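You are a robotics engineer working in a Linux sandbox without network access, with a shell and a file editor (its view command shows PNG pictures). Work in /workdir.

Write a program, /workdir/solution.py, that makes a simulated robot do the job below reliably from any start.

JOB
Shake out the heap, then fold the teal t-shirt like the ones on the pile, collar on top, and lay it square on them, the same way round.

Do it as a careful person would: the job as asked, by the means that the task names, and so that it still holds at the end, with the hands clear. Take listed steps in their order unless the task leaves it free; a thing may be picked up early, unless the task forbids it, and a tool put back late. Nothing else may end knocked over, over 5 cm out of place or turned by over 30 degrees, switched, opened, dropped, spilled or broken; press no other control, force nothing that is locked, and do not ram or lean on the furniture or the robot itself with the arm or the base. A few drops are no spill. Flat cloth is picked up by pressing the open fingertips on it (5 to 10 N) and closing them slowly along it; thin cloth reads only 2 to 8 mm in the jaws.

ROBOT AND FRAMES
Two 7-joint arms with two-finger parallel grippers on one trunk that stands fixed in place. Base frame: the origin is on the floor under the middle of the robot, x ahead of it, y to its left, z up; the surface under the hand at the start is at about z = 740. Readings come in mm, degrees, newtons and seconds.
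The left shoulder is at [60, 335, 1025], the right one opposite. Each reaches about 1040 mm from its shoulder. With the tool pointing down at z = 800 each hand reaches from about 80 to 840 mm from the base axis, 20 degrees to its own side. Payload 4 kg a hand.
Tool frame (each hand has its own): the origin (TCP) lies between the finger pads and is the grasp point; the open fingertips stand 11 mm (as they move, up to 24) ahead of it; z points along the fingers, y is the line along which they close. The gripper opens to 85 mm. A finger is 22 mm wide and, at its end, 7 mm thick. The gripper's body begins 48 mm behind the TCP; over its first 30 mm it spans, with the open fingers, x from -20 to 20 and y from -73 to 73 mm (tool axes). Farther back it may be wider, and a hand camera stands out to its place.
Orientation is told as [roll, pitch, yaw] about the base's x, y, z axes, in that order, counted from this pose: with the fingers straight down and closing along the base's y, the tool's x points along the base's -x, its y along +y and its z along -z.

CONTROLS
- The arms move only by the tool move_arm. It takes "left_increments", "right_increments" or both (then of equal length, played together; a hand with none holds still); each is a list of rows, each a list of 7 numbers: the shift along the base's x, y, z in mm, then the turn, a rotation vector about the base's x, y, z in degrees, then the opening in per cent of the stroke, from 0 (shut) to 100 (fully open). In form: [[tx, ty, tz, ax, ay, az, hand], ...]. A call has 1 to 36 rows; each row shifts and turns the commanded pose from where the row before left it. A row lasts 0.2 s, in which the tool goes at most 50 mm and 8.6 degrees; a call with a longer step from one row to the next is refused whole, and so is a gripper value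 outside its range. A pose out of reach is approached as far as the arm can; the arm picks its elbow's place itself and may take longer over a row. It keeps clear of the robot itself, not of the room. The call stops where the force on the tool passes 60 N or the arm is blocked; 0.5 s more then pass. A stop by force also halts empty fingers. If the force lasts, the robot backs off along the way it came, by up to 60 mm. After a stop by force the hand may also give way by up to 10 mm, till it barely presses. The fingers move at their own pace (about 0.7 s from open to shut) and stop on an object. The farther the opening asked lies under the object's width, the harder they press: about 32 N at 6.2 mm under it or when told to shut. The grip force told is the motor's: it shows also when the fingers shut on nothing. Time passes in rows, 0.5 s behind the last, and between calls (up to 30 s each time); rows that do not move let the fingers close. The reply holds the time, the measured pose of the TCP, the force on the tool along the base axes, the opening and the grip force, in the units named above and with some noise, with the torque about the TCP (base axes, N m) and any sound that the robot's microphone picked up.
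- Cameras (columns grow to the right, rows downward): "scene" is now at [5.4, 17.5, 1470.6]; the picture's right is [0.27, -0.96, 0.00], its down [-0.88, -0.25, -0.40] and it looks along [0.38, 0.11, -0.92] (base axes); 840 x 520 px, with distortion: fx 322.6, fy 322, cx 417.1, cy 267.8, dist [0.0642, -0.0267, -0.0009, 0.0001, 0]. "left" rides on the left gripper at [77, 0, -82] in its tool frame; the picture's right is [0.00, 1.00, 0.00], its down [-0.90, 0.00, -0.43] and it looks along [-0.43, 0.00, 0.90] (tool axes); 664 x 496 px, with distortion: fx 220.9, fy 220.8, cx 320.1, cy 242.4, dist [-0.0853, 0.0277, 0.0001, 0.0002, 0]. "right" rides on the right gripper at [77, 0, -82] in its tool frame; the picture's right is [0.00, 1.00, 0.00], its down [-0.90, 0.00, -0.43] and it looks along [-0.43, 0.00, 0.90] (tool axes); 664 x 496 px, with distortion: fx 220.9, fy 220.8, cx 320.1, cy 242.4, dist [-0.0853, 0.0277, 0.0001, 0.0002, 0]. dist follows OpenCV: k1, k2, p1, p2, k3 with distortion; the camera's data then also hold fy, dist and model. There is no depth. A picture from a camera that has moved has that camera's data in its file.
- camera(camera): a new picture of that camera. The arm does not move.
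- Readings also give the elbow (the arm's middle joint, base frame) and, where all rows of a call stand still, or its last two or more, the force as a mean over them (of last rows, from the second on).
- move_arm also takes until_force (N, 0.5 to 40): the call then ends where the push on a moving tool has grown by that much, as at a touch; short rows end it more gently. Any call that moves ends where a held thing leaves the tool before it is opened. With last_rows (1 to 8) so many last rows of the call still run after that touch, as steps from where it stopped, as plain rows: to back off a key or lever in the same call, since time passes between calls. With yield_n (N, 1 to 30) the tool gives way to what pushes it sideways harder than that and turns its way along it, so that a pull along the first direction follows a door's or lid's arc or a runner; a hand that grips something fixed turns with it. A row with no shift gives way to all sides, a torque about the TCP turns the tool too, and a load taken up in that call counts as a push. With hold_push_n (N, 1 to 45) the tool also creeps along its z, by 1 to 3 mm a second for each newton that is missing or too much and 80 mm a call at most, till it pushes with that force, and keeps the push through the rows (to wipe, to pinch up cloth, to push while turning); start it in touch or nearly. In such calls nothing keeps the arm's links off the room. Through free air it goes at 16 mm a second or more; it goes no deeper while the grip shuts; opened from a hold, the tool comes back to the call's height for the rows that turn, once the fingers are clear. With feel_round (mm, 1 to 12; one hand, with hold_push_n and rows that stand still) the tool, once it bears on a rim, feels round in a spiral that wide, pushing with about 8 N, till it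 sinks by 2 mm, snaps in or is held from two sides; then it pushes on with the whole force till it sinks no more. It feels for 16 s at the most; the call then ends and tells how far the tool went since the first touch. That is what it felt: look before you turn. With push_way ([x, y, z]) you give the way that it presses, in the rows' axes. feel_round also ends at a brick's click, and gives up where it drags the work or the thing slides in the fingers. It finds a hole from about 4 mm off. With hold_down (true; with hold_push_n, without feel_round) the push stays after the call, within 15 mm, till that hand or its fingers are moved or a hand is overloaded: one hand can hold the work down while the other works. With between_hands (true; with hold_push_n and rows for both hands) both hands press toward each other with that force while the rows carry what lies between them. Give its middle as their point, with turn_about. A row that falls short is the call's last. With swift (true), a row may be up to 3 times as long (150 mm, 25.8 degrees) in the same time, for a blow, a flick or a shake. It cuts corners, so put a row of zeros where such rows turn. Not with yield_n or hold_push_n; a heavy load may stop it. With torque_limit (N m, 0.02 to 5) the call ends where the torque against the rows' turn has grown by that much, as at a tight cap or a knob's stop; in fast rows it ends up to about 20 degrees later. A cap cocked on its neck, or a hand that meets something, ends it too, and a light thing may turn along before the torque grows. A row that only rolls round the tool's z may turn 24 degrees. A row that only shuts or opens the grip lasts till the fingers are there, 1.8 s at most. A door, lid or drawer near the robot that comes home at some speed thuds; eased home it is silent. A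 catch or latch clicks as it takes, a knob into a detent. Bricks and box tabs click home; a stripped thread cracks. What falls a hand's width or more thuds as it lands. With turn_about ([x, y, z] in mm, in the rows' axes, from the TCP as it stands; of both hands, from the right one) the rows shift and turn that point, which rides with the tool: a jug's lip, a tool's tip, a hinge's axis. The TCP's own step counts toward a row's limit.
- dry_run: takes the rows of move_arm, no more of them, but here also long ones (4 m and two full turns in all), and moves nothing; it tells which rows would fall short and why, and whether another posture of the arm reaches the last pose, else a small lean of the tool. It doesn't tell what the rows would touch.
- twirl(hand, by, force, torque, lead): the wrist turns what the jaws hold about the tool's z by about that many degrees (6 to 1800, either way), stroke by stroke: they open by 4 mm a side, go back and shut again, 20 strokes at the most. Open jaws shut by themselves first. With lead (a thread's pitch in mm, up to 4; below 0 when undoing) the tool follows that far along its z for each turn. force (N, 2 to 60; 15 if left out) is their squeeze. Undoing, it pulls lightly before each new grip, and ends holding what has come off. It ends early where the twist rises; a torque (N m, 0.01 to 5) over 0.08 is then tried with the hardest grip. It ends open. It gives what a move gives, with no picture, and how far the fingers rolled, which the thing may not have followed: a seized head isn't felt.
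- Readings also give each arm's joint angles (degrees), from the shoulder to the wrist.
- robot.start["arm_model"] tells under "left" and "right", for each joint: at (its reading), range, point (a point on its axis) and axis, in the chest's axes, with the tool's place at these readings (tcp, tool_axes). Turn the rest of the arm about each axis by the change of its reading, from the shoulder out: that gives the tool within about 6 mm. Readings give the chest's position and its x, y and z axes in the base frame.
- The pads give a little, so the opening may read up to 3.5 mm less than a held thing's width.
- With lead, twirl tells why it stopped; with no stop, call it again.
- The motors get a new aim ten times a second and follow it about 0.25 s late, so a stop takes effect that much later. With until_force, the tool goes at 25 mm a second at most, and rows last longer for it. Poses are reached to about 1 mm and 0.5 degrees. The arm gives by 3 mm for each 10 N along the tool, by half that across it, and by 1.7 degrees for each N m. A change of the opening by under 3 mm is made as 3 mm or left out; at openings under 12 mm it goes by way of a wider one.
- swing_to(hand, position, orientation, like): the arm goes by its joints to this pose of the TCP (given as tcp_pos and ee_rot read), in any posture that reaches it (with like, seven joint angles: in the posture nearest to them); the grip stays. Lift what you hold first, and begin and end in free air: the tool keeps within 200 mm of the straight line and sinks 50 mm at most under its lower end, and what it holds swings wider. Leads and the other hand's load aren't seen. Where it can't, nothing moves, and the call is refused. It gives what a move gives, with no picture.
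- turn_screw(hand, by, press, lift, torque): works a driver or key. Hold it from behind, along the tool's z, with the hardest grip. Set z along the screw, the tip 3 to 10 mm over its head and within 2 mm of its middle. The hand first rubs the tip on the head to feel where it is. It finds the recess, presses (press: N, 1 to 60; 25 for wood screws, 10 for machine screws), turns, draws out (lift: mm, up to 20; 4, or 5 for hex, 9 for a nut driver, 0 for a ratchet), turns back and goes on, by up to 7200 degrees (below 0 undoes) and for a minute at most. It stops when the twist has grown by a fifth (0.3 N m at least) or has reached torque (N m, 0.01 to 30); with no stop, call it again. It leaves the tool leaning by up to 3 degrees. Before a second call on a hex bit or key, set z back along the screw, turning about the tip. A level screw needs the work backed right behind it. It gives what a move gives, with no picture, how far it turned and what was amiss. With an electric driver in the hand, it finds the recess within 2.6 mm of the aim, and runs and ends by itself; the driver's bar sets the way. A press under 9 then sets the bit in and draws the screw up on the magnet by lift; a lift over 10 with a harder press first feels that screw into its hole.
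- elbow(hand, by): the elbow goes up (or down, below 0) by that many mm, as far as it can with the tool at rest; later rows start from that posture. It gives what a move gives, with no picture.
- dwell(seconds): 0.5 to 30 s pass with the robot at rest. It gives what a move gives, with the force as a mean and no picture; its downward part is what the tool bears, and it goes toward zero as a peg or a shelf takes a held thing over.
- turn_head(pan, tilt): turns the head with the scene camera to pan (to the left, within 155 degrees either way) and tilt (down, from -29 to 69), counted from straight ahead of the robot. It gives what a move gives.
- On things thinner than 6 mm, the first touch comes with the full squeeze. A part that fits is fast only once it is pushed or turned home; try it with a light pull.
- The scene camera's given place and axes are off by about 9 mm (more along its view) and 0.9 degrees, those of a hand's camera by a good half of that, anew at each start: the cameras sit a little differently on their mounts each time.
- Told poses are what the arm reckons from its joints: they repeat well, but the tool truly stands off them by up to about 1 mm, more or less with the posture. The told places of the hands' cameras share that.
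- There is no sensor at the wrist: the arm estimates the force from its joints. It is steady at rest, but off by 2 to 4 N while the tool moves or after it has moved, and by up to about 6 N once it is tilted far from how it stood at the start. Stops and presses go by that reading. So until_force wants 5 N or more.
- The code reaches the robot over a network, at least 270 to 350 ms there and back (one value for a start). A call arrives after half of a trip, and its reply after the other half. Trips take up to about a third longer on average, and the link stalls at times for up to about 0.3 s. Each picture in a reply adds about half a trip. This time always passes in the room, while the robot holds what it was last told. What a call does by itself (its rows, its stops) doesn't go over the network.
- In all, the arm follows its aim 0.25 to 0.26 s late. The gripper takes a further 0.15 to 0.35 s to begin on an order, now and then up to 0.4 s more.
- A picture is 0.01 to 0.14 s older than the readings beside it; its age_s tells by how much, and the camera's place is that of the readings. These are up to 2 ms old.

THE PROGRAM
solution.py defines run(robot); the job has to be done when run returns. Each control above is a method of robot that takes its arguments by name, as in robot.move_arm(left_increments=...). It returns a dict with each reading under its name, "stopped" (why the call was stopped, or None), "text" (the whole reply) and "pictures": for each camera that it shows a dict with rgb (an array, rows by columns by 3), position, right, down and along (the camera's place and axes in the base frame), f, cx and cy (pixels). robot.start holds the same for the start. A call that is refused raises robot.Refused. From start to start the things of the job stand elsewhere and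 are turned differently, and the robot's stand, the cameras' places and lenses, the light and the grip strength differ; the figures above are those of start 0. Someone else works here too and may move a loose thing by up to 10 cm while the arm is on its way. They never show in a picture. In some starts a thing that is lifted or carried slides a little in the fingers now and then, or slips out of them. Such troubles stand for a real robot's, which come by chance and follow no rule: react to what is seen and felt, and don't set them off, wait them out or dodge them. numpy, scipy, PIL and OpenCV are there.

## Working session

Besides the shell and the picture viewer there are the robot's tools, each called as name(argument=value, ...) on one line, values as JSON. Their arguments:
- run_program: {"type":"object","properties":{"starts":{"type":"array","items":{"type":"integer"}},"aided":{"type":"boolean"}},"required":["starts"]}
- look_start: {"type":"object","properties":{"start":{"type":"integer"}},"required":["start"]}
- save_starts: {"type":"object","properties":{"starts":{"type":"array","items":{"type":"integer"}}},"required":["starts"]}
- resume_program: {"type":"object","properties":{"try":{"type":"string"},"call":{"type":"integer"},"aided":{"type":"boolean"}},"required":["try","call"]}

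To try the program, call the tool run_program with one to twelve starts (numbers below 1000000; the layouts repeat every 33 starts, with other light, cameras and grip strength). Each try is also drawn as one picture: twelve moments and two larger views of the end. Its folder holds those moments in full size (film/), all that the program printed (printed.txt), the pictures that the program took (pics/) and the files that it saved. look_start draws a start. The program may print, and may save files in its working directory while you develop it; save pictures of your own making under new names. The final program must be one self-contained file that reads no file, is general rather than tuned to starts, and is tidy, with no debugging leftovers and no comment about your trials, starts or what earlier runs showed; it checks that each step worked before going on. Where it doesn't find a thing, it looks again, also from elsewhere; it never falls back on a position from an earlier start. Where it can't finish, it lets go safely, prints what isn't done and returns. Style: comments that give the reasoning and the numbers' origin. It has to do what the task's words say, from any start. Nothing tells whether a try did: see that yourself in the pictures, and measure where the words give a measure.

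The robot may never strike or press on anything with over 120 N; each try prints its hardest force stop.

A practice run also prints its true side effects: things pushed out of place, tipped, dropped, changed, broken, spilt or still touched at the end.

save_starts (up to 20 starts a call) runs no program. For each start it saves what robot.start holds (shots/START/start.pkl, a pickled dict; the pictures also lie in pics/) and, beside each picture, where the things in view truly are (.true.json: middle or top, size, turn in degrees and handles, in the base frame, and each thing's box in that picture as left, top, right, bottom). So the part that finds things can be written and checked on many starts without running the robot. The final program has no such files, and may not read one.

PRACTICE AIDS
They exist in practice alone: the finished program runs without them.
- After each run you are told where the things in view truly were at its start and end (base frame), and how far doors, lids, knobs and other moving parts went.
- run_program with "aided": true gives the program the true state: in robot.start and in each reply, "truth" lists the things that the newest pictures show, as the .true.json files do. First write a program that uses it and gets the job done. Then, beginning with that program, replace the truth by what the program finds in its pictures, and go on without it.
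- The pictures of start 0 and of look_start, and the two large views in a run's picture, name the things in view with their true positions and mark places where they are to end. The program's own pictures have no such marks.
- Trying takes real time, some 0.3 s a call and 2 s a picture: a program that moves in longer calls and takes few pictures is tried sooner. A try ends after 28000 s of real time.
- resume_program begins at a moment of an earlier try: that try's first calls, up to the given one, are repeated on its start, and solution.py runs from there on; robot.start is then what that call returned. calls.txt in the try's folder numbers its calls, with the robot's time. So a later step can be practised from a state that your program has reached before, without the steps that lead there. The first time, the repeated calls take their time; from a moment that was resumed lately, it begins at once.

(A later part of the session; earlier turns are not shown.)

```bash
cd /workdir/dev; wc -l src/*.py; cat src/a_head.py src/b_eyes.py
```

```text
   79 src/a_head.py
  232 src/b_eyes.py
  209 src/c_arms.py
  147 src/d_scene.py
  452 src/e_job.py
 1119 total
"""Shake out the teal t-shirt, fold it like those on the pile and lay it on them.

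A shirt that is drawn down onto the table from the hanging state lands on the
side that faces the way of the hands.  The job uses that twice:
  1. Lift by the shoulders, shake, and draw the shirt down toward the robot:
     it lies smooth and face down, its collar near.  A heap that hides the
     shoulders is first hung from its ends until they show.
  2. Fold both sides in to the pile's width, then the hem up to the shoulders.
  3. Lift the packet by its fold and draw it onto the pile, toward the robot
     again: it lies face up, its collar far, like the others.
Lengths are in mm, angles in degrees, forces in newtons, all in the base frame.
"""
from collections import namedtuple
from contextlib import suppress

import cv2
import numpy as np
from scipy import ndimage
from scipy.optimize import least_squares
from scipy.spatial import cKDTree
from scipy.spatial.distance import cdist
from scipy.spatial.transform import Rotation

HANDS = ('left', 'right')
OTHER = {'left': 'right', 'right': 'left'}
SIDE = {'left': 1, 'right': -1}     # the sign of y on each hand's own side
TABLE = 740.0                       # height of the table, as the robot is described
CLOTH = TABLE + 2                   # the outline of a shirt that lies flat on it


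def mirrored(half):
    """A whole outline from its half on the side of positive v."""
    return np.array(half + [(u, -v) for u, v in reversed(half) if v], float)


# Outlines as (u, v): u runs toward the collar, v across.  Both were measured in
# top views: the open shirt from its hem, a shirt of the pile from its middle.
HEM_CORNER, SLEEVE_TIP, SHOULDER, NECK = (0, 166), (339, 260), (384, 190), (435, 0)
OPEN_SHIRT = mirrored([HEM_CORNER, (263, 167), (250, 204), SLEEVE_TIP, SHOULDER, (397, 168),
                       (437, 72), (450, 54), (439, 31), NECK])
FOLDED_SHIRT = mirrored([(-112, 0), (-109, 70), (-100, 84), (-15, 91), (85, 91), (99, 63),
                         (109, 51), (102, 28), (98, 0)])
OPEN = 45       # a shirt whose outline strays less than this has pleats, but no part tucked away


class Failed(Exception):
    """A step did not work; the message tells what was seen or felt."""


class Blocked(Exception):
    """An arm met something.  Trying again could only push against it once more."""


def unit(angle):
    return np.array([np.cos(np.radians(angle)), np.sin(np.radians(angle))])


def heading(vector):
    return np.degrees(np.arctan2(vector[1], vector[0]))


def nearest_turn(angle, to, period=360):
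    return to + (angle - to + period / 2) % period - period / 2


class Frame(namedtuple('Frame', 'origin angle')):
    """Axes (u, v) in the plane of the table; u points along the angle."""

    @property
    def axes(self):
        return np.array([unit(self.angle), unit(self.angle + 90)])

    def to_base(self, uv):
        return self.origin + np.asarray(uv, float) @ self.axes

    def to_own(self, xy):
        return (np.asarray(xy, float) - self.origin) @ self.axes.T


# ------------------------------------------------------------------ seeing

# Pictures are resampled to top views with 1 mm cells, rows along y and columns
# along x, over all that the hands can reach on the table.
CORNER, CELLS = np.array([120, -780]), (1400, 800)

Camera = namedtuple('Camera', 'position axes')      # axes: right, down, along
View = namedtuple('View', 'teal pink bare light')   # three masks and the log brightness


def cells(points):
    """Row and column of each point in a top view."""
    index = np.round(np.asarray(points) - CORNER).astype(int)
    return np.clip(index[..., 1], 0, CELLS[0] - 1), np.clip(index[..., 0], 0, CELLS[1] - 1)


def points_of(mask):
    return np.argwhere(mask)[:, ::-1] + CORNER


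def middle_of(mask):
    if not mask.any():
        raise Failed('what was looked for is not in the picture')
    return points_of(mask).mean(axis=0)


def breadth(values):
    """The range of evenly spread values, unmoved by a few strays."""
    return np.ptp(np.percentile(values, [2, 98])) / 0.96


def painted(polygon):
    mask = np.zeros(CELLS, np.uint8)
    return cv2.fillPoly(mask, [np.round(polygon - CORNER).astype(np.int32)], 1) > 0


def clearance(mask):
    """For each cell its distance from the nearest cell outside the mask."""
    return cv2.distanceTransform(mask.astype(np.uint8), cv2.DIST_L2, cv2.DIST_MASK_PRECISE)


def grown(mask, by):
    return clearance(~mask) <= by


def outline(mask):
    """The points round the largest patch of a mask, in order."""
    contours, _ = cv2.findContours(mask.astype(np.uint8), cv2.RETR_EXTERNAL,
                                   cv2.CHAIN_APPROX_NONE)
    if not contours:
        return np.zeros((0, 2))
    return max(contours, key=cv2.contourArea)[:, 0] + CORNER.astype(float)


def solid(mask):
    """The largest patch with its holes (a print, a highlight) filled."""
    edge = outline(mask)
    return painted(edge) if len(edge) else mask


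def dense(polygon):
    """Points along the sides of a polygon, 1 mm apart."""
    return np.concatenate([np.linspace(a, b, int(np.linalg.norm(b - a)) + 1, endpoint=False)
                           for a, b in zip(polygon, np.roll(polygon, -1, axis=0))])


def fit_outline(mask, shape, angles):
    """Lays a known shape on a patch, trying each of the angles as a beginning.

    Returns its frame and the misfit: how far either outline strays from the
    other, leaving out the worst 2 % (tips of corners, specks).
    """
    edge, model = outline(mask), dense(shape)
    tree, middle = cKDTree(model), middle_of(mask)
    moments = cv2.moments(shape.astype(np.float32))
    own_middle = np.array([moments['m10'], moments['m01']]) / moments['m00']

    def distances(pose):
        return tree.query(Frame(pose[:2], pose[2]).to_own(edge[::4]))[0]

    guesses = [np.array([*(middle - Frame(0, a).to_base(own_middle)), a]) for a in angles]
    guesses.sort(key=lambda pose: distances(pose).mean())
    best = min((least_squares(distances, guess, loss='soft_l1', f_scale=3, max_nfev=30,
                              x_scale=[1, 1, 0.3]) for guess in guesses[:4]),
               key=lambda result: result.cost)
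    frame = Frame(best.x[:2], nearest_turn(best.x[2], 0))
    missing = cKDTree(edge).query(frame.to_base(model[::4]))[0]
    return frame, max(np.percentile(distances(best.x), 98), np.percentile(missing, 98))


def fit_part(mask, first, last):
    """Slides the open shirt's outline from point first to point last along a patch's outline.

    Returns the shirt's frame where that stretch fits best, and its root mean square distance.
    """
    def evenly(polygon):
        """As complex numbers, anticlockwise."""
        turning = cv2.contourArea(np.float32(polygon), oriented=True)
        return (dense(polygon if turning > 0 else polygon[::-1]) @ [1, 1j])[::4]

    edge = evenly(cv2.approxPolyDP(np.float32(outline(mask)), 2, True)[:, 0])
    model = evenly(OPEN_SHIRT)
    model = np.roll(model, -np.abs(model - complex(*first)).argmin())
    model = model[:np.abs(model - complex(*last)).argmin() + 1]
    stretches = edge.take(np.add.outer(np.arange(len(edge)), np.arange(len(model))), mode='wrap')
    turns = np.exp(1j * np.angle(stretches @ (model - model.mean()).conj()))
    origins = stretches - np.outer(turns, model)
    best = origins.std(axis=1).argmin()
    origin = origins[best].mean()
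    return Frame(np.array([origin.real, origin.imag]), np.angle(turns[best], deg=True)), origins[best].std()


def told_camera(picture):
    return Camera(np.array(picture['position'], float),
                  np.array([picture[key] for key in ('right', 'down', 'along')], float))


def remounted(camera, error):
    """The camera shifted and turned in its own axes by the six numbers of error."""
    turn = Rotation.from_rotvec(error[3:], degrees=True).as_matrix()
    return Camera(camera.position + error[:3] @ camera.axes, turn.T @ camera.axes)


def same_pixel(points, first, second):
    """What the second camera sees on flat cloth where the first sees these points."""
    rays = (np.c_[points, np.full(len(points), CLOTH)] - first.position) @ first.axes.T @ second.axes
    return second.position[:2] + rays[:, :2] * ((CLOTH - second.position[2]) / rays[:, 2:])


class Eyes:
    """Turns pictures into top views of what is teal, pink and bare table."""

    def __init__(self, robot):
        self.robot = robot
        self.error = {name: np.zeros(6) for name in HANDS + ('scene',)}
        self.tint = {}

    def take(self, name):
        return dict(self.robot.camera(camera=name)['pictures'][name], name=name)

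    def camera(self, picture):
        return remounted(told_camera(picture), self.error[picture['name']])

    def top_view(self, picture, height):
        """The picture as it falls on the level plane at this height; black where unseen."""
        camera = self.camera(picture)
        y, x = np.ogrid[:CELLS[0], :CELLS[1]]
        offset = np.array([*CORNER, height]) - camera.position
        right, down, along = [np.float32(axis[0] * x) + np.float32(axis[1] * y + axis @ offset)
                              for axis in camera.axes]
        along = np.maximum(along, 1)
        a, b = right / along, down / along
        r2 = np.minimum(a * a + b * b, 4)       # the lens model holds only within the picture
        k1, k2, p1, p2, k3 = map(float, picture['dist'])
        gain = 1 + r2 * (k1 + r2 * (k2 + r2 * k3))
        column = picture['f'] * (a * gain + 2 * p1 * a * b + p2 * (r2 + 2 * a * a)) + picture['cx']
        row = picture['fy'] * (b * gain + p1 * (r2 + 2 * b * b) + 2 * p2 * a * b) + picture['cy']
        column[r2 >= 4] = -9
        top = cv2.remap(np.asarray(picture['rgb']), np.float32(column), np.float32(row),
                        cv2.INTER_LINEAR)
        return cv2.GaussianBlur(np.float32(top), (0, 0), 1.2)

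    def view(self, picture, height=CLOTH):
        """Colours are told by log(R/G) and log(B/G) less those of the table, which
        neither shadows nor a colour cast change: teal has (-0.93, 0.13), pink
        (0.37, 0.17), the wood round the table about (0.5, -0.6).
        """
        rgb = self.top_view(picture, height)
        light = np.log(rgb.mean(axis=2) + 8)
        red, blue = [np.log((rgb[..., k] + 4) / (rgb[..., 1] + 4)) for k in (0, 2)]
        # The table is the brightest thing within the middle of the hands' reach.
        usable = painted(np.array([(260, -480), (760, -480), (760, 300), (260, 300)]))
        usable &= rgb.min(axis=2) > 8
        if not usable.any():
            raise Failed('the table is not in the picture')
        usable &= light >= np.percentile(light[usable], 50)
        if picture['name'] not in self.tint:
            table = usable & (red > -0.3)
            self.tint[picture['name']] = np.median(red[table]), np.median(blue[table])
        red, blue = red - self.tint[picture['name']][0], blue - self.tint[picture['name']][1]
        level = np.median(light[usable])
        lit = light > level - 1.7               # darker still, colour is mostly grain
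        # A pixel half teal and half table reads -0.33.  Pink whose red is clipped
        # by overexposure still reads more than 0.08.
        teal = lit & (red < -0.33) & (blue > -0.25)
        pink = lit & (blue > -0.05) & (red > np.where(rgb[..., 0] > 250, 0.08, 0.17))
        bare = (light > level - 1.0) & (np.abs(red) < 0.2) & (blue > -0.35) & ~pink
        speck = np.ones((4, 4), np.uint8)
        teal, pink = [ndimage.binary_opening(mask, speck) for mask in (teal, pink)]
        return View(teal, pink, bare, light)

    def calibrate(self, scene, others):
        """Finds how each camera sits on its mount, from the shirt's outline in all pictures.

        A hand's camera is seen from several turns of the hand, so its own error
        cannot hide.  Returns how far the outlines still lie apart (the median).
        """
        for error in self.error.values():
            error[:] = 0
        teal = solid(self.view(scene).teal)
        depth = cv2.GaussianBlur(clearance(teal) - clearance(~teal), (0, 0), 1) - 0.5
        edges = []
        for picture in others:
            view = self.view(picture)
            edge = outline(view.teal)[::5]
            # Where no table adjoins, the edge is that of a finger or of the picture.
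            edges.append(edge[grown(view.bare, 5)[cells(edge)]])
        # The stated size of the mounts' errors: three shifts, then three turns.
        spread = {name: np.repeat([9, 0.9] if name == 'scene' else [5, 0.5], 3)
                  for name in self.error}

        def errors(scaled):
            return {name: part * spread[name] for name, part in zip(spread, scaled.reshape(-1, 6))}

        def misses(scaled):
            error, told_scene, found = errors(scaled), told_camera(scene), []
            for picture, edge in zip(others, edges):
                told = told_camera(picture)
                true = same_pixel(edge, told, remounted(told, error[picture['name']]))
                seen = same_pixel(true, remounted(told_scene, error['scene']), told_scene)
                found.append(ndimage.map_coordinates(depth, (seen - CORNER).T[::-1],
                                                     order=1, mode='nearest', output=float))
            return np.concatenate(found)

        scaled = np.zeros(18)
        for tolerance in (8, 1.5):              # first pull the outlines together, then refine
            scaled = least_squares(lambda s: np.r_[misses(s), 2 * s], scaled, loss='soft_l1',
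                                   f_scale=tolerance, max_nfev=40).x
        self.error = errors(scaled)
        return np.median(np.abs(misses(scaled)))
```

```bash
cd /workdir/dev; cat src/c_arms.py src/d_scene.py
```

```text
# ------------------------------------------------------------------ moving

TIPS = 22           # the nearly shut fingertips stand this far ahead of the TCP
STROKE = 85.0       # the gripper's full opening
AJAR = 36           # the opening between grips
# Joint angles of a parked arm, by the arm's model: with the elbow on top, and swung out by 40.
ELBOW_UP, ELBOW_OUT = [18, 21, 0, 77, 0, 82, -17], [-19, 35, -66, 76, 31, 89, -44]

# tips: the point between the fingertips.  yaw: the turn about the vertical, counted
# on past a full turn the way the last joint can go: up to 300 on the left, -300 on
# the right.  lean: a level vector toward which the fingers are tipped.  gap: the opening.
Pose = namedtuple('Pose', 'tips yaw lean gap')


def pose(xy, z, yaw, lean=(0, 0), gap=0):
    return Pose(np.array([xy[0], xy[1], z], float), yaw, np.array(lean, float), gap)


def shifted(start, by, **changes):
    return start._replace(tips=start.tips + by, **changes)


def turn_of(yaw, lean):
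    return (Rotation.from_rotvec([lean[1], -lean[0], 0], degrees=True)
            * Rotation.from_euler('z', yaw, degrees=True))


def behind_tips(target, by):
    return target.tips + turn_of(0, target.lean).apply([0, 0, by])


def row_between(first, second):
    turn = turn_of(second.yaw, second.lean) * turn_of(first.yaw, first.lean).inv()
    return [*(behind_tips(second, TIPS) - behind_tips(first, TIPS)),
            *turn.as_rotvec(degrees=True), 100 * second.gap / STROKE]


class Arms:
    """Moves both hands through poses and checks that they arrive."""

    def __init__(self, robot):
        self.robot, self.last = robot, robot.start
        self.gap = {hand: robot.start[hand + '_finger_gap'] for hand in HANDS}
        chest, axes = np.array(robot.start['chest position']), np.array(robot.start['chest axes'])
        model = {hand: robot.start['arm_model'][hand] for hand in HANDS}
        self.shoulder = {hand: chest + model[hand]['point'][1] @ axes for hand in HANDS}
        _, shoulder, _, elbow, _, wrist, _ = np.array(model['left']['point'])
        self.hand_length = np.linalg.norm(wrist - model['left']['tcp']) + TIPS
        # 25 mm short of the straight arm, where the elbow still bends by 30 degrees.
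        self.reach = np.linalg.norm(elbow - shoulder) + np.linalg.norm(wrist - elbow) - 25

    def pose(self, hand):
        """Where the hand is by the last reading, with the opening last asked of it."""
        turn = Rotation.from_euler('xyz', self.last[hand + '_ee_rot'], degrees=True)
        fingers = turn.apply([0, 0, -1])
        lean = unit(heading(fingers)) * np.degrees(np.arccos(np.clip(-fingers[2], -1, 1)))
        yaw = (turn_of(0, lean).inv() * turn).as_rotvec(degrees=True)[2]
        # The last joint reads 0 with the camera on the far side, at a yaw of half a turn.
        yaw = nearest_turn(yaw, SIDE[hand] * (180 - self.last[hand + '_joint angles'][6]))
        return Pose(self.last[hand + '_tcp_pos'] + TIPS * fingers, yaw, lean, self.gap[hand])

    def holds(self, hand):
        """Shut fingers read 0 when empty and 2 mm or more on cloth."""
        return self.gap[hand] == 0 and self.last[hand + '_finger_gap'] > 0.8

    def within_reach(self, hand, target):
        """The pose, with the fingers tipped away from the shoulder as far as the reach needs."""
        away = unit(heading(target.tips - self.shoulder[hand]))
        for extra in range(60):
            leaning = target._replace(lean=target.lean + extra * away)
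            wrist = behind_tips(leaning, self.hand_length)
            if np.linalg.norm(wrist - self.shoulder[hand]) <= self.reach:
                return leaning
        raise Failed(f'{np.round(target.tips)} is out of the {hand} hand\'s reach')

    def play(self, rows, **options):
        self.last = self.robot.move_arm(
            **{hand + '_increments': np.array(rows[hand], float).tolist() for hand in rows}, **options)
        self.gap.update({hand: rows[hand][-1][6] * STROKE / 100 for hand in rows})
        if 'left the tool' in str(self.last['stopped']):
            # Cloth that slides out from under open fingers also stops a move, and does no harm.
            if not all(self.gap[hand] for hand in rows):
                raise Failed('the cloth has slipped out of the fingers')
        elif self.last['stopped']:
            raise Blocked(f'a move was stopped: {self.last["stopped"]}')

    def move(self, *steps, pace=45):
        """Goes through the steps, each a dict of poses by hand, at most pace mm a row."""
        paths = {hand: [self.pose(hand)] for hand in steps[0]}
        for step in steps:
            legs = {hand: (path[-1], self.within_reach(hand, step[hand]))
                    for hand, path in paths.items()}
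            # A row may turn the tool by 8.6 degrees.
            count = int(max(max(np.linalg.norm(b.tips - a.tips) / pace,
                                (abs(b.yaw - a.yaw) + np.linalg.norm(b.lean - a.lean)) / 8)
                            for a, b in legs.values())) + 1
            for hand, (a, b) in legs.items():
                paths[hand] += [Pose(*[p + (q - p) * k / count for p, q in zip(a[:3], b[:3])], b.gap)
                                for k in range(1, count + 1)]
        for begin in range(0, len(next(iter(paths.values()))) - 1, 36):     # rows of one call
            parts = {hand: path[begin:begin + 37] for hand, path in paths.items()}
            self.play({hand: list(map(row_between, part, part[1:])) for hand, part in parts.items()})
            if self.last['stopped']:
                return self.move(steps[-1], pace=pace)
            for hand, part in parts.items():
                # A hand that has just pressed comes up to 7 mm short of a lift.
                if np.linalg.norm(self.pose(hand).tips - part[-1].tips) > 15:
                    raise Failed(f'the {hand} hand fell short of {np.round(part[-1].tips)}')

    def carry(self, *steps, pace=45):
        """Moves, and checks that the hands still have the cloth."""
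        self.move(*steps, pace=pace)
        for hand in steps[0]:
            if not self.holds(hand):
                raise Failed(f'the {hand} hand has lost the cloth')

    def raise_elbows(self):
        """Over the line from shoulder to wrist an elbow is clear of the walls and of the view."""
        for hand in HANDS:
            self.last = self.robot.elbow(hand=hand, by=200)

    def parked(self, hand, yaw=None):
        """High enough to lie behind the table in the scene picture, and near enough to the
        middle for the camera to swing round."""
        return pose((500, SIDE[hand] * 190), TABLE + 300,
                    self.pose(hand).yaw if yaw is None else yaw, gap=AJAR)

    def park(self, turn=None):
        """Parks both hands; then turns each outward to the yaw of this size."""
        self.move({hand: self.parked(hand) for hand in HANDS})
        if turn is not None:
            self.move({hand: self.parked(hand, SIDE[hand] * turn) for hand in HANDS})
        self.raise_elbows()

    def approach(self, targets):
        """Comes to rest 55 mm over the targets.  A hand that crosses to the other side does so
        low, under the other arm, while that one waits higher up."""
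        hover = {hand: shifted(target, [0, 0, 55]) for hand, target in targets.items()}
        across = {hand: target for hand, target in hover.items() if SIDE[hand] * target.tips[1] < -100}
        waiting = {hand: shifted(target, [0, 0, 130]) for hand, target in hover.items()}
        self.move({**waiting, **{hand: shifted(target, [0, -target.tips[1] + SIDE[hand] * 60, 10])
                                 for hand, target in across.items()}})
        if across:
            self.move(across)
        self.move(hover)

    def withdraw(self):
        """Lifts both hands off the table and parks them: the way of approach, backward."""
        def at_least(hand, height):
            now = self.pose(hand)
            return shifted(now, [0, 0, max(0, TABLE + height - now.tips[2])])

        self.move({hand: at_least(hand, 60) for hand in HANDS})
        for hand in HANDS:
            now = self.pose(hand)
            if SIDE[hand] * now.tips[1] < -100 and now.tips[2] < TABLE + 100:
                self.move({hand: shifted(now, [0, -now.tips[1] + SIDE[hand] * 60, 0])})
        self.move({hand: at_least(hand, 180) for hand in HANDS})
        self.park()

    def take_posture(self, hand, like):
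        """Brings a parked arm into the posture nearest to these joint angles."""
        self.last = self.robot.swing_to(
            hand=hand, position=behind_tips(self.parked(hand), TIPS).tolist(),
            orientation=[0, 0, 180], like=like)
        if self.last['stopped']:
            raise Blocked(f'the {hand} arm was stopped: {self.last["stopped"]}')

    def press(self, hands, force):
        """Sets the fingertips down; closing before they bear lets the cloth slip under them."""
        for _ in range(7):
            self.play({hand: [[0] * 6 + [100 * self.gap[hand] / STROKE]] * 4 for hand in hands},
                      hold_push_n=force)
            if all(self.last[hand + '_force'][2] > 0.65 * force for hand in hands):
                return
        raise Failed('the fingertips found no table to press on')

    def stroke(self, shifts, force):
        """Draws the pressed fingertips along the table, 6 mm a row; the cloth goes with them."""
        count = int(max(map(np.linalg.norm, shifts.values())) / 6) + 1
        self.play({hand: [[*by / count, 0, 0, 0, 0, 100 * self.gap[hand] / STROKE]] * count
                   for hand, by in shifts.items()}, hold_push_n=force)

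    def lift_off(self, hands):
        """Takes pressed fingertips off the cloth, one hand after the other."""
        for hand in hands:
            self.move({hand: shifted(self.pose(hand), [0, 0, 20])}, pace=11)

    def sweep_shut(self, inward, force):
        """Shuts slowly while each hand follows its outer finger, so that the inner finger
        stands still on the cloth and the outer one scoops up the edge with all its layers."""
        span = self.gap[next(iter(inward))]
        # Openings under 12 mm go by way of a wider one, so the last step is to shut.
        gaps = [*np.linspace(span, 15, int((span - 15) / 6) + 2), 3, 3, 3]
        self.play({hand: [[*way * (a - b) / 2, 0, 0, 0, 0, 100 * b / STROKE if b > 3 else 0]
                          for a, b in zip(gaps, gaps[1:])] for hand, way in inward.items()},
                  hold_push_n=force)

    def release(self, ways, gap=24, sweep=0):
        """Opens a little and draws off along the held edge, which so falls outward, then up.
        A thick edge stays hooked back until a finger has swept over it."""
        now = {hand: self.pose(hand)._replace(gap=gap) for hand in ways}
        self.move(now, now, *[{hand: shifted(now[hand], [*way * along, up]) for hand, way in ways.items()}
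                              for along, up in ((sweep, 2), (sweep + 15, 15), (sweep + 20, 70))], pace=16)


    def open_in_place(self):
        self.robot.move_arm(**{hand + '_increments': [[0] * 6 + [50]] for hand in HANDS})


# ------------------------------------------------------------------ finding things

Table = namedtuple('Table', 'front back left right')
Pile = namedtuple('Pile', 'frame top width')
Shirt = namedtuple('Shirt', 'frame misfit mask face_up')

TILT = 52           # of the head: the whole table is then in the scene picture
ROUNDING = 8        # a pile shirt's outline is that of its rounded sides, this far under its top


class Scene:
    """Finds the table, the pile and the shirt, and notices when one of them is moved."""

    def __init__(self, robot, arms):
        self.robot, self.arms, self.eyes = robot, arms, Eyes(robot)
        self.table = self.pile = self.last_seen = None

    def survey(self):
        """Calibrates the cameras and finds the table and the pile."""
        self.robot.turn_head(pan=0, tilt=TILT)
        self.arms.park()
        for hand in HANDS:
            self.arms.take_posture(hand, ELBOW_UP)
        for _ in range(3):
            pictures = []
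            for turn in (180, 270, 90):
                self.arms.park(turn)
                pictures += [self.eyes.take(hand) for hand in HANDS]
            picture, _ = self.sight('teal', CLOTH)
            # The outlines agree within a millimetre unless the shirt was moved in between.
            if self.eyes.calibrate(picture, pictures) < 2.5:
                break
        self.find_pile()
        self.find_table(picture)

    def sight(self, colour, height):
        """A scene picture that shows a shirt of this colour, and the colour's mask.  If the
        first picture shows none, the head looks from either side."""
        for pan in (None, -25, 25, 0):
            if pan is not None:
                self.robot.turn_head(pan=pan, tilt=TILT)
            picture = self.eyes.take('scene')
            mask = getattr(self.eyes.view(picture, height), colour)
            if solid(mask).sum() > 10000:       # a quarter of a folded shirt
                return picture, mask
        raise Failed(f'no {colour} t-shirt is in sight')

    def over(self, point):
        """A picture from the right hand, its camera nearly over the point, its fingers aside."""
        self.arms.move({'right': pose(point + [-30, 30], TABLE + 260, -180, gap=AJAR)})
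        picture = self.eyes.take('right')
        self.arms.park()
        return picture

    def find_pile(self):
        """Finds the top shirt from afar, then from above; the two lines of sight give its height."""
        for _ in range(3):
            height = TABLE + 35
            afar, pink = self.sight('pink', height)
            above = self.over(middle_of(solid(pink)))
            pictures, middles, slopes = (afar, above), [], []
            for picture in pictures:
                middles.append(middle_of(solid(self.eyes.view(picture, height).pink)))
                sight = np.array([*middles[-1], height]) - self.eyes.camera(picture).position
                slopes.append(sight[:2] / sight[2])
            apart, spread = middles[0] - middles[1], slopes[0] - slopes[1]
            rise = -(apart @ spread) / (spread @ spread)
            height += rise
            mask = solid(self.eyes.view(above, height).pink)
            frame, misfit = fit_outline(mask, FOLDED_SHIRT, range(0, 360, 30))
            self.pile = Pile(frame, height + ROUNDING, breadth(frame.to_own(points_of(mask))[:, 1]))
            # Had the pile been moved between the two pictures, the first would show it elsewhere.
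            if misfit < 25 and abs(rise) < 25 and self.pile_stands(afar):
                return
        raise Failed('what is pink on the table does not look like a folded shirt')

    def find_table(self, picture):
        view = self.eyes.view(picture, TABLE)
        top = view.bare | solid(view.teal)
        middle = self.pile.frame.origin[1]
        xs, ys = np.arange(CELLS[1]) + CORNER[0], np.arange(CELLS[0]) + CORNER[1]
        # Dark wood stands behind the table and left of it.
        back = xs[np.flatnonzero(top[np.abs(ys) < 300].mean(axis=0) > 0.6)[-1]]
        deep = (xs > back - 500) & (xs < back - 50)
        left = ys[np.flatnonzero((top[:, deep].mean(axis=1) < 0.4) & (ys > 0))[0]]
        # The front is the last step up in brightness, coming from the robot.
        rise = ndimage.gaussian_filter1d(
            np.median(view.light[(ys > middle) & (ys < left)], axis=0), 3, order=1)[xs < back - 550]
        front = xs[np.flatnonzero(rise > min(0.025, 0.5 * rise.max()))[-1]] - 4
        # The wall on the right has the table's colour, but a dark seam lies between them.
        light = np.median(view.light[:, (xs > front) & (xs < back)], axis=1)
        seam = ndimage.gaussian_filter1d(light, 12) - ndimage.gaussian_filter1d(light, 2)
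        beside = (ys < middle - 125) & (ys > middle - 300) & (ys > CORNER[1] + 30)
        self.table = Table(front, back, left, ys[beside][seam[beside].argmax()])

    def pile_outline(self):
        return self.pile.frame.to_base(FOLDED_SHIRT)

    def pile_stands(self, picture):
        """Whether the pile is where it was; if not, its new place is noted.  Arms may hide a part
        of it, but once moved it shows beyond the 14 mm that its sides add to its outline."""
        pink = solid(self.eyes.view(picture, self.pile.top - ROUNDING).pink)
        if (pink & ~grown(painted(self.pile_outline()), 14)).sum() < 300:
            return True
        frame, misfit = fit_outline(pink, FOLDED_SHIRT, self.pile.frame.angle + np.arange(-60, 61, 20))
        if misfit < 25:
            print('The pile was moved.')
            self.pile = self.pile._replace(frame=frame)
        return False

    def find_shirt(self, shape=OPEN_SHIRT, angles=range(0, 360, 20), height=CLOTH):
        """The shirt as it lies now, with the shape fitted to its outline at this height."""
        picture, teal = self.sight('teal', height)
        self.pile_stands(picture)
        self.last_seen, mask = (teal, height), solid(teal)
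        # Only the front has a print, a hole of 32 square cm in the teal.
        return Shirt(*fit_outline(mask, shape, angles), mask, (mask & ~teal).sum() > 1000)

    def expect(self, what, shape, tolerance, height=CLOTH):
        """The shirt, which has to lie face down with its collar near and have this shape."""
        shirt = self.find_shirt(shape, (170, 180, 190), height)
        if shirt.misfit > tolerance:
            raise Failed(f'the shirt strays {shirt.misfit:.0f} mm from the outline of {what}')
        return shirt

    def undisturbed(self):
        """Whether shirt and pile, as far as the arms leave them in view, lie as last seen."""
        picture, (before, height) = self.eyes.take('scene'), self.last_seen
        strayed = self.eyes.view(picture, height).teal & ~grown(before, 7)
        return strayed.sum() < 150 and self.pile_stands(picture)

    def check_on_pile(self):
        """Measures the laid shirt against the pile by the 25 mm that a neat fold may be off."""
        picture = self.over(self.pile.frame.origin)
        teal = self.eyes.view(picture, self.pile.top + 20).teal     # the packet's sides, half way up
        mask = solid(teal)
        if (mask & ~teal).sum() < 1000:
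            raise Failed('the shirt does not lie face up on the pile')
        edge = self.pile.frame.to_own(outline(mask))
        beyond = np.array([edge.max(axis=0) - FOLDED_SHIRT.max(axis=0),
                           FOLDED_SHIRT.min(axis=0) - edge.min(axis=0)])
        off = max(np.abs(beyond).max(), np.abs(beyond.sum(axis=0)).max())
        if off > 25:
            raise Failed(f'the shirt is {off:.0f} mm off the edges or the size of the pile')
        return off
```

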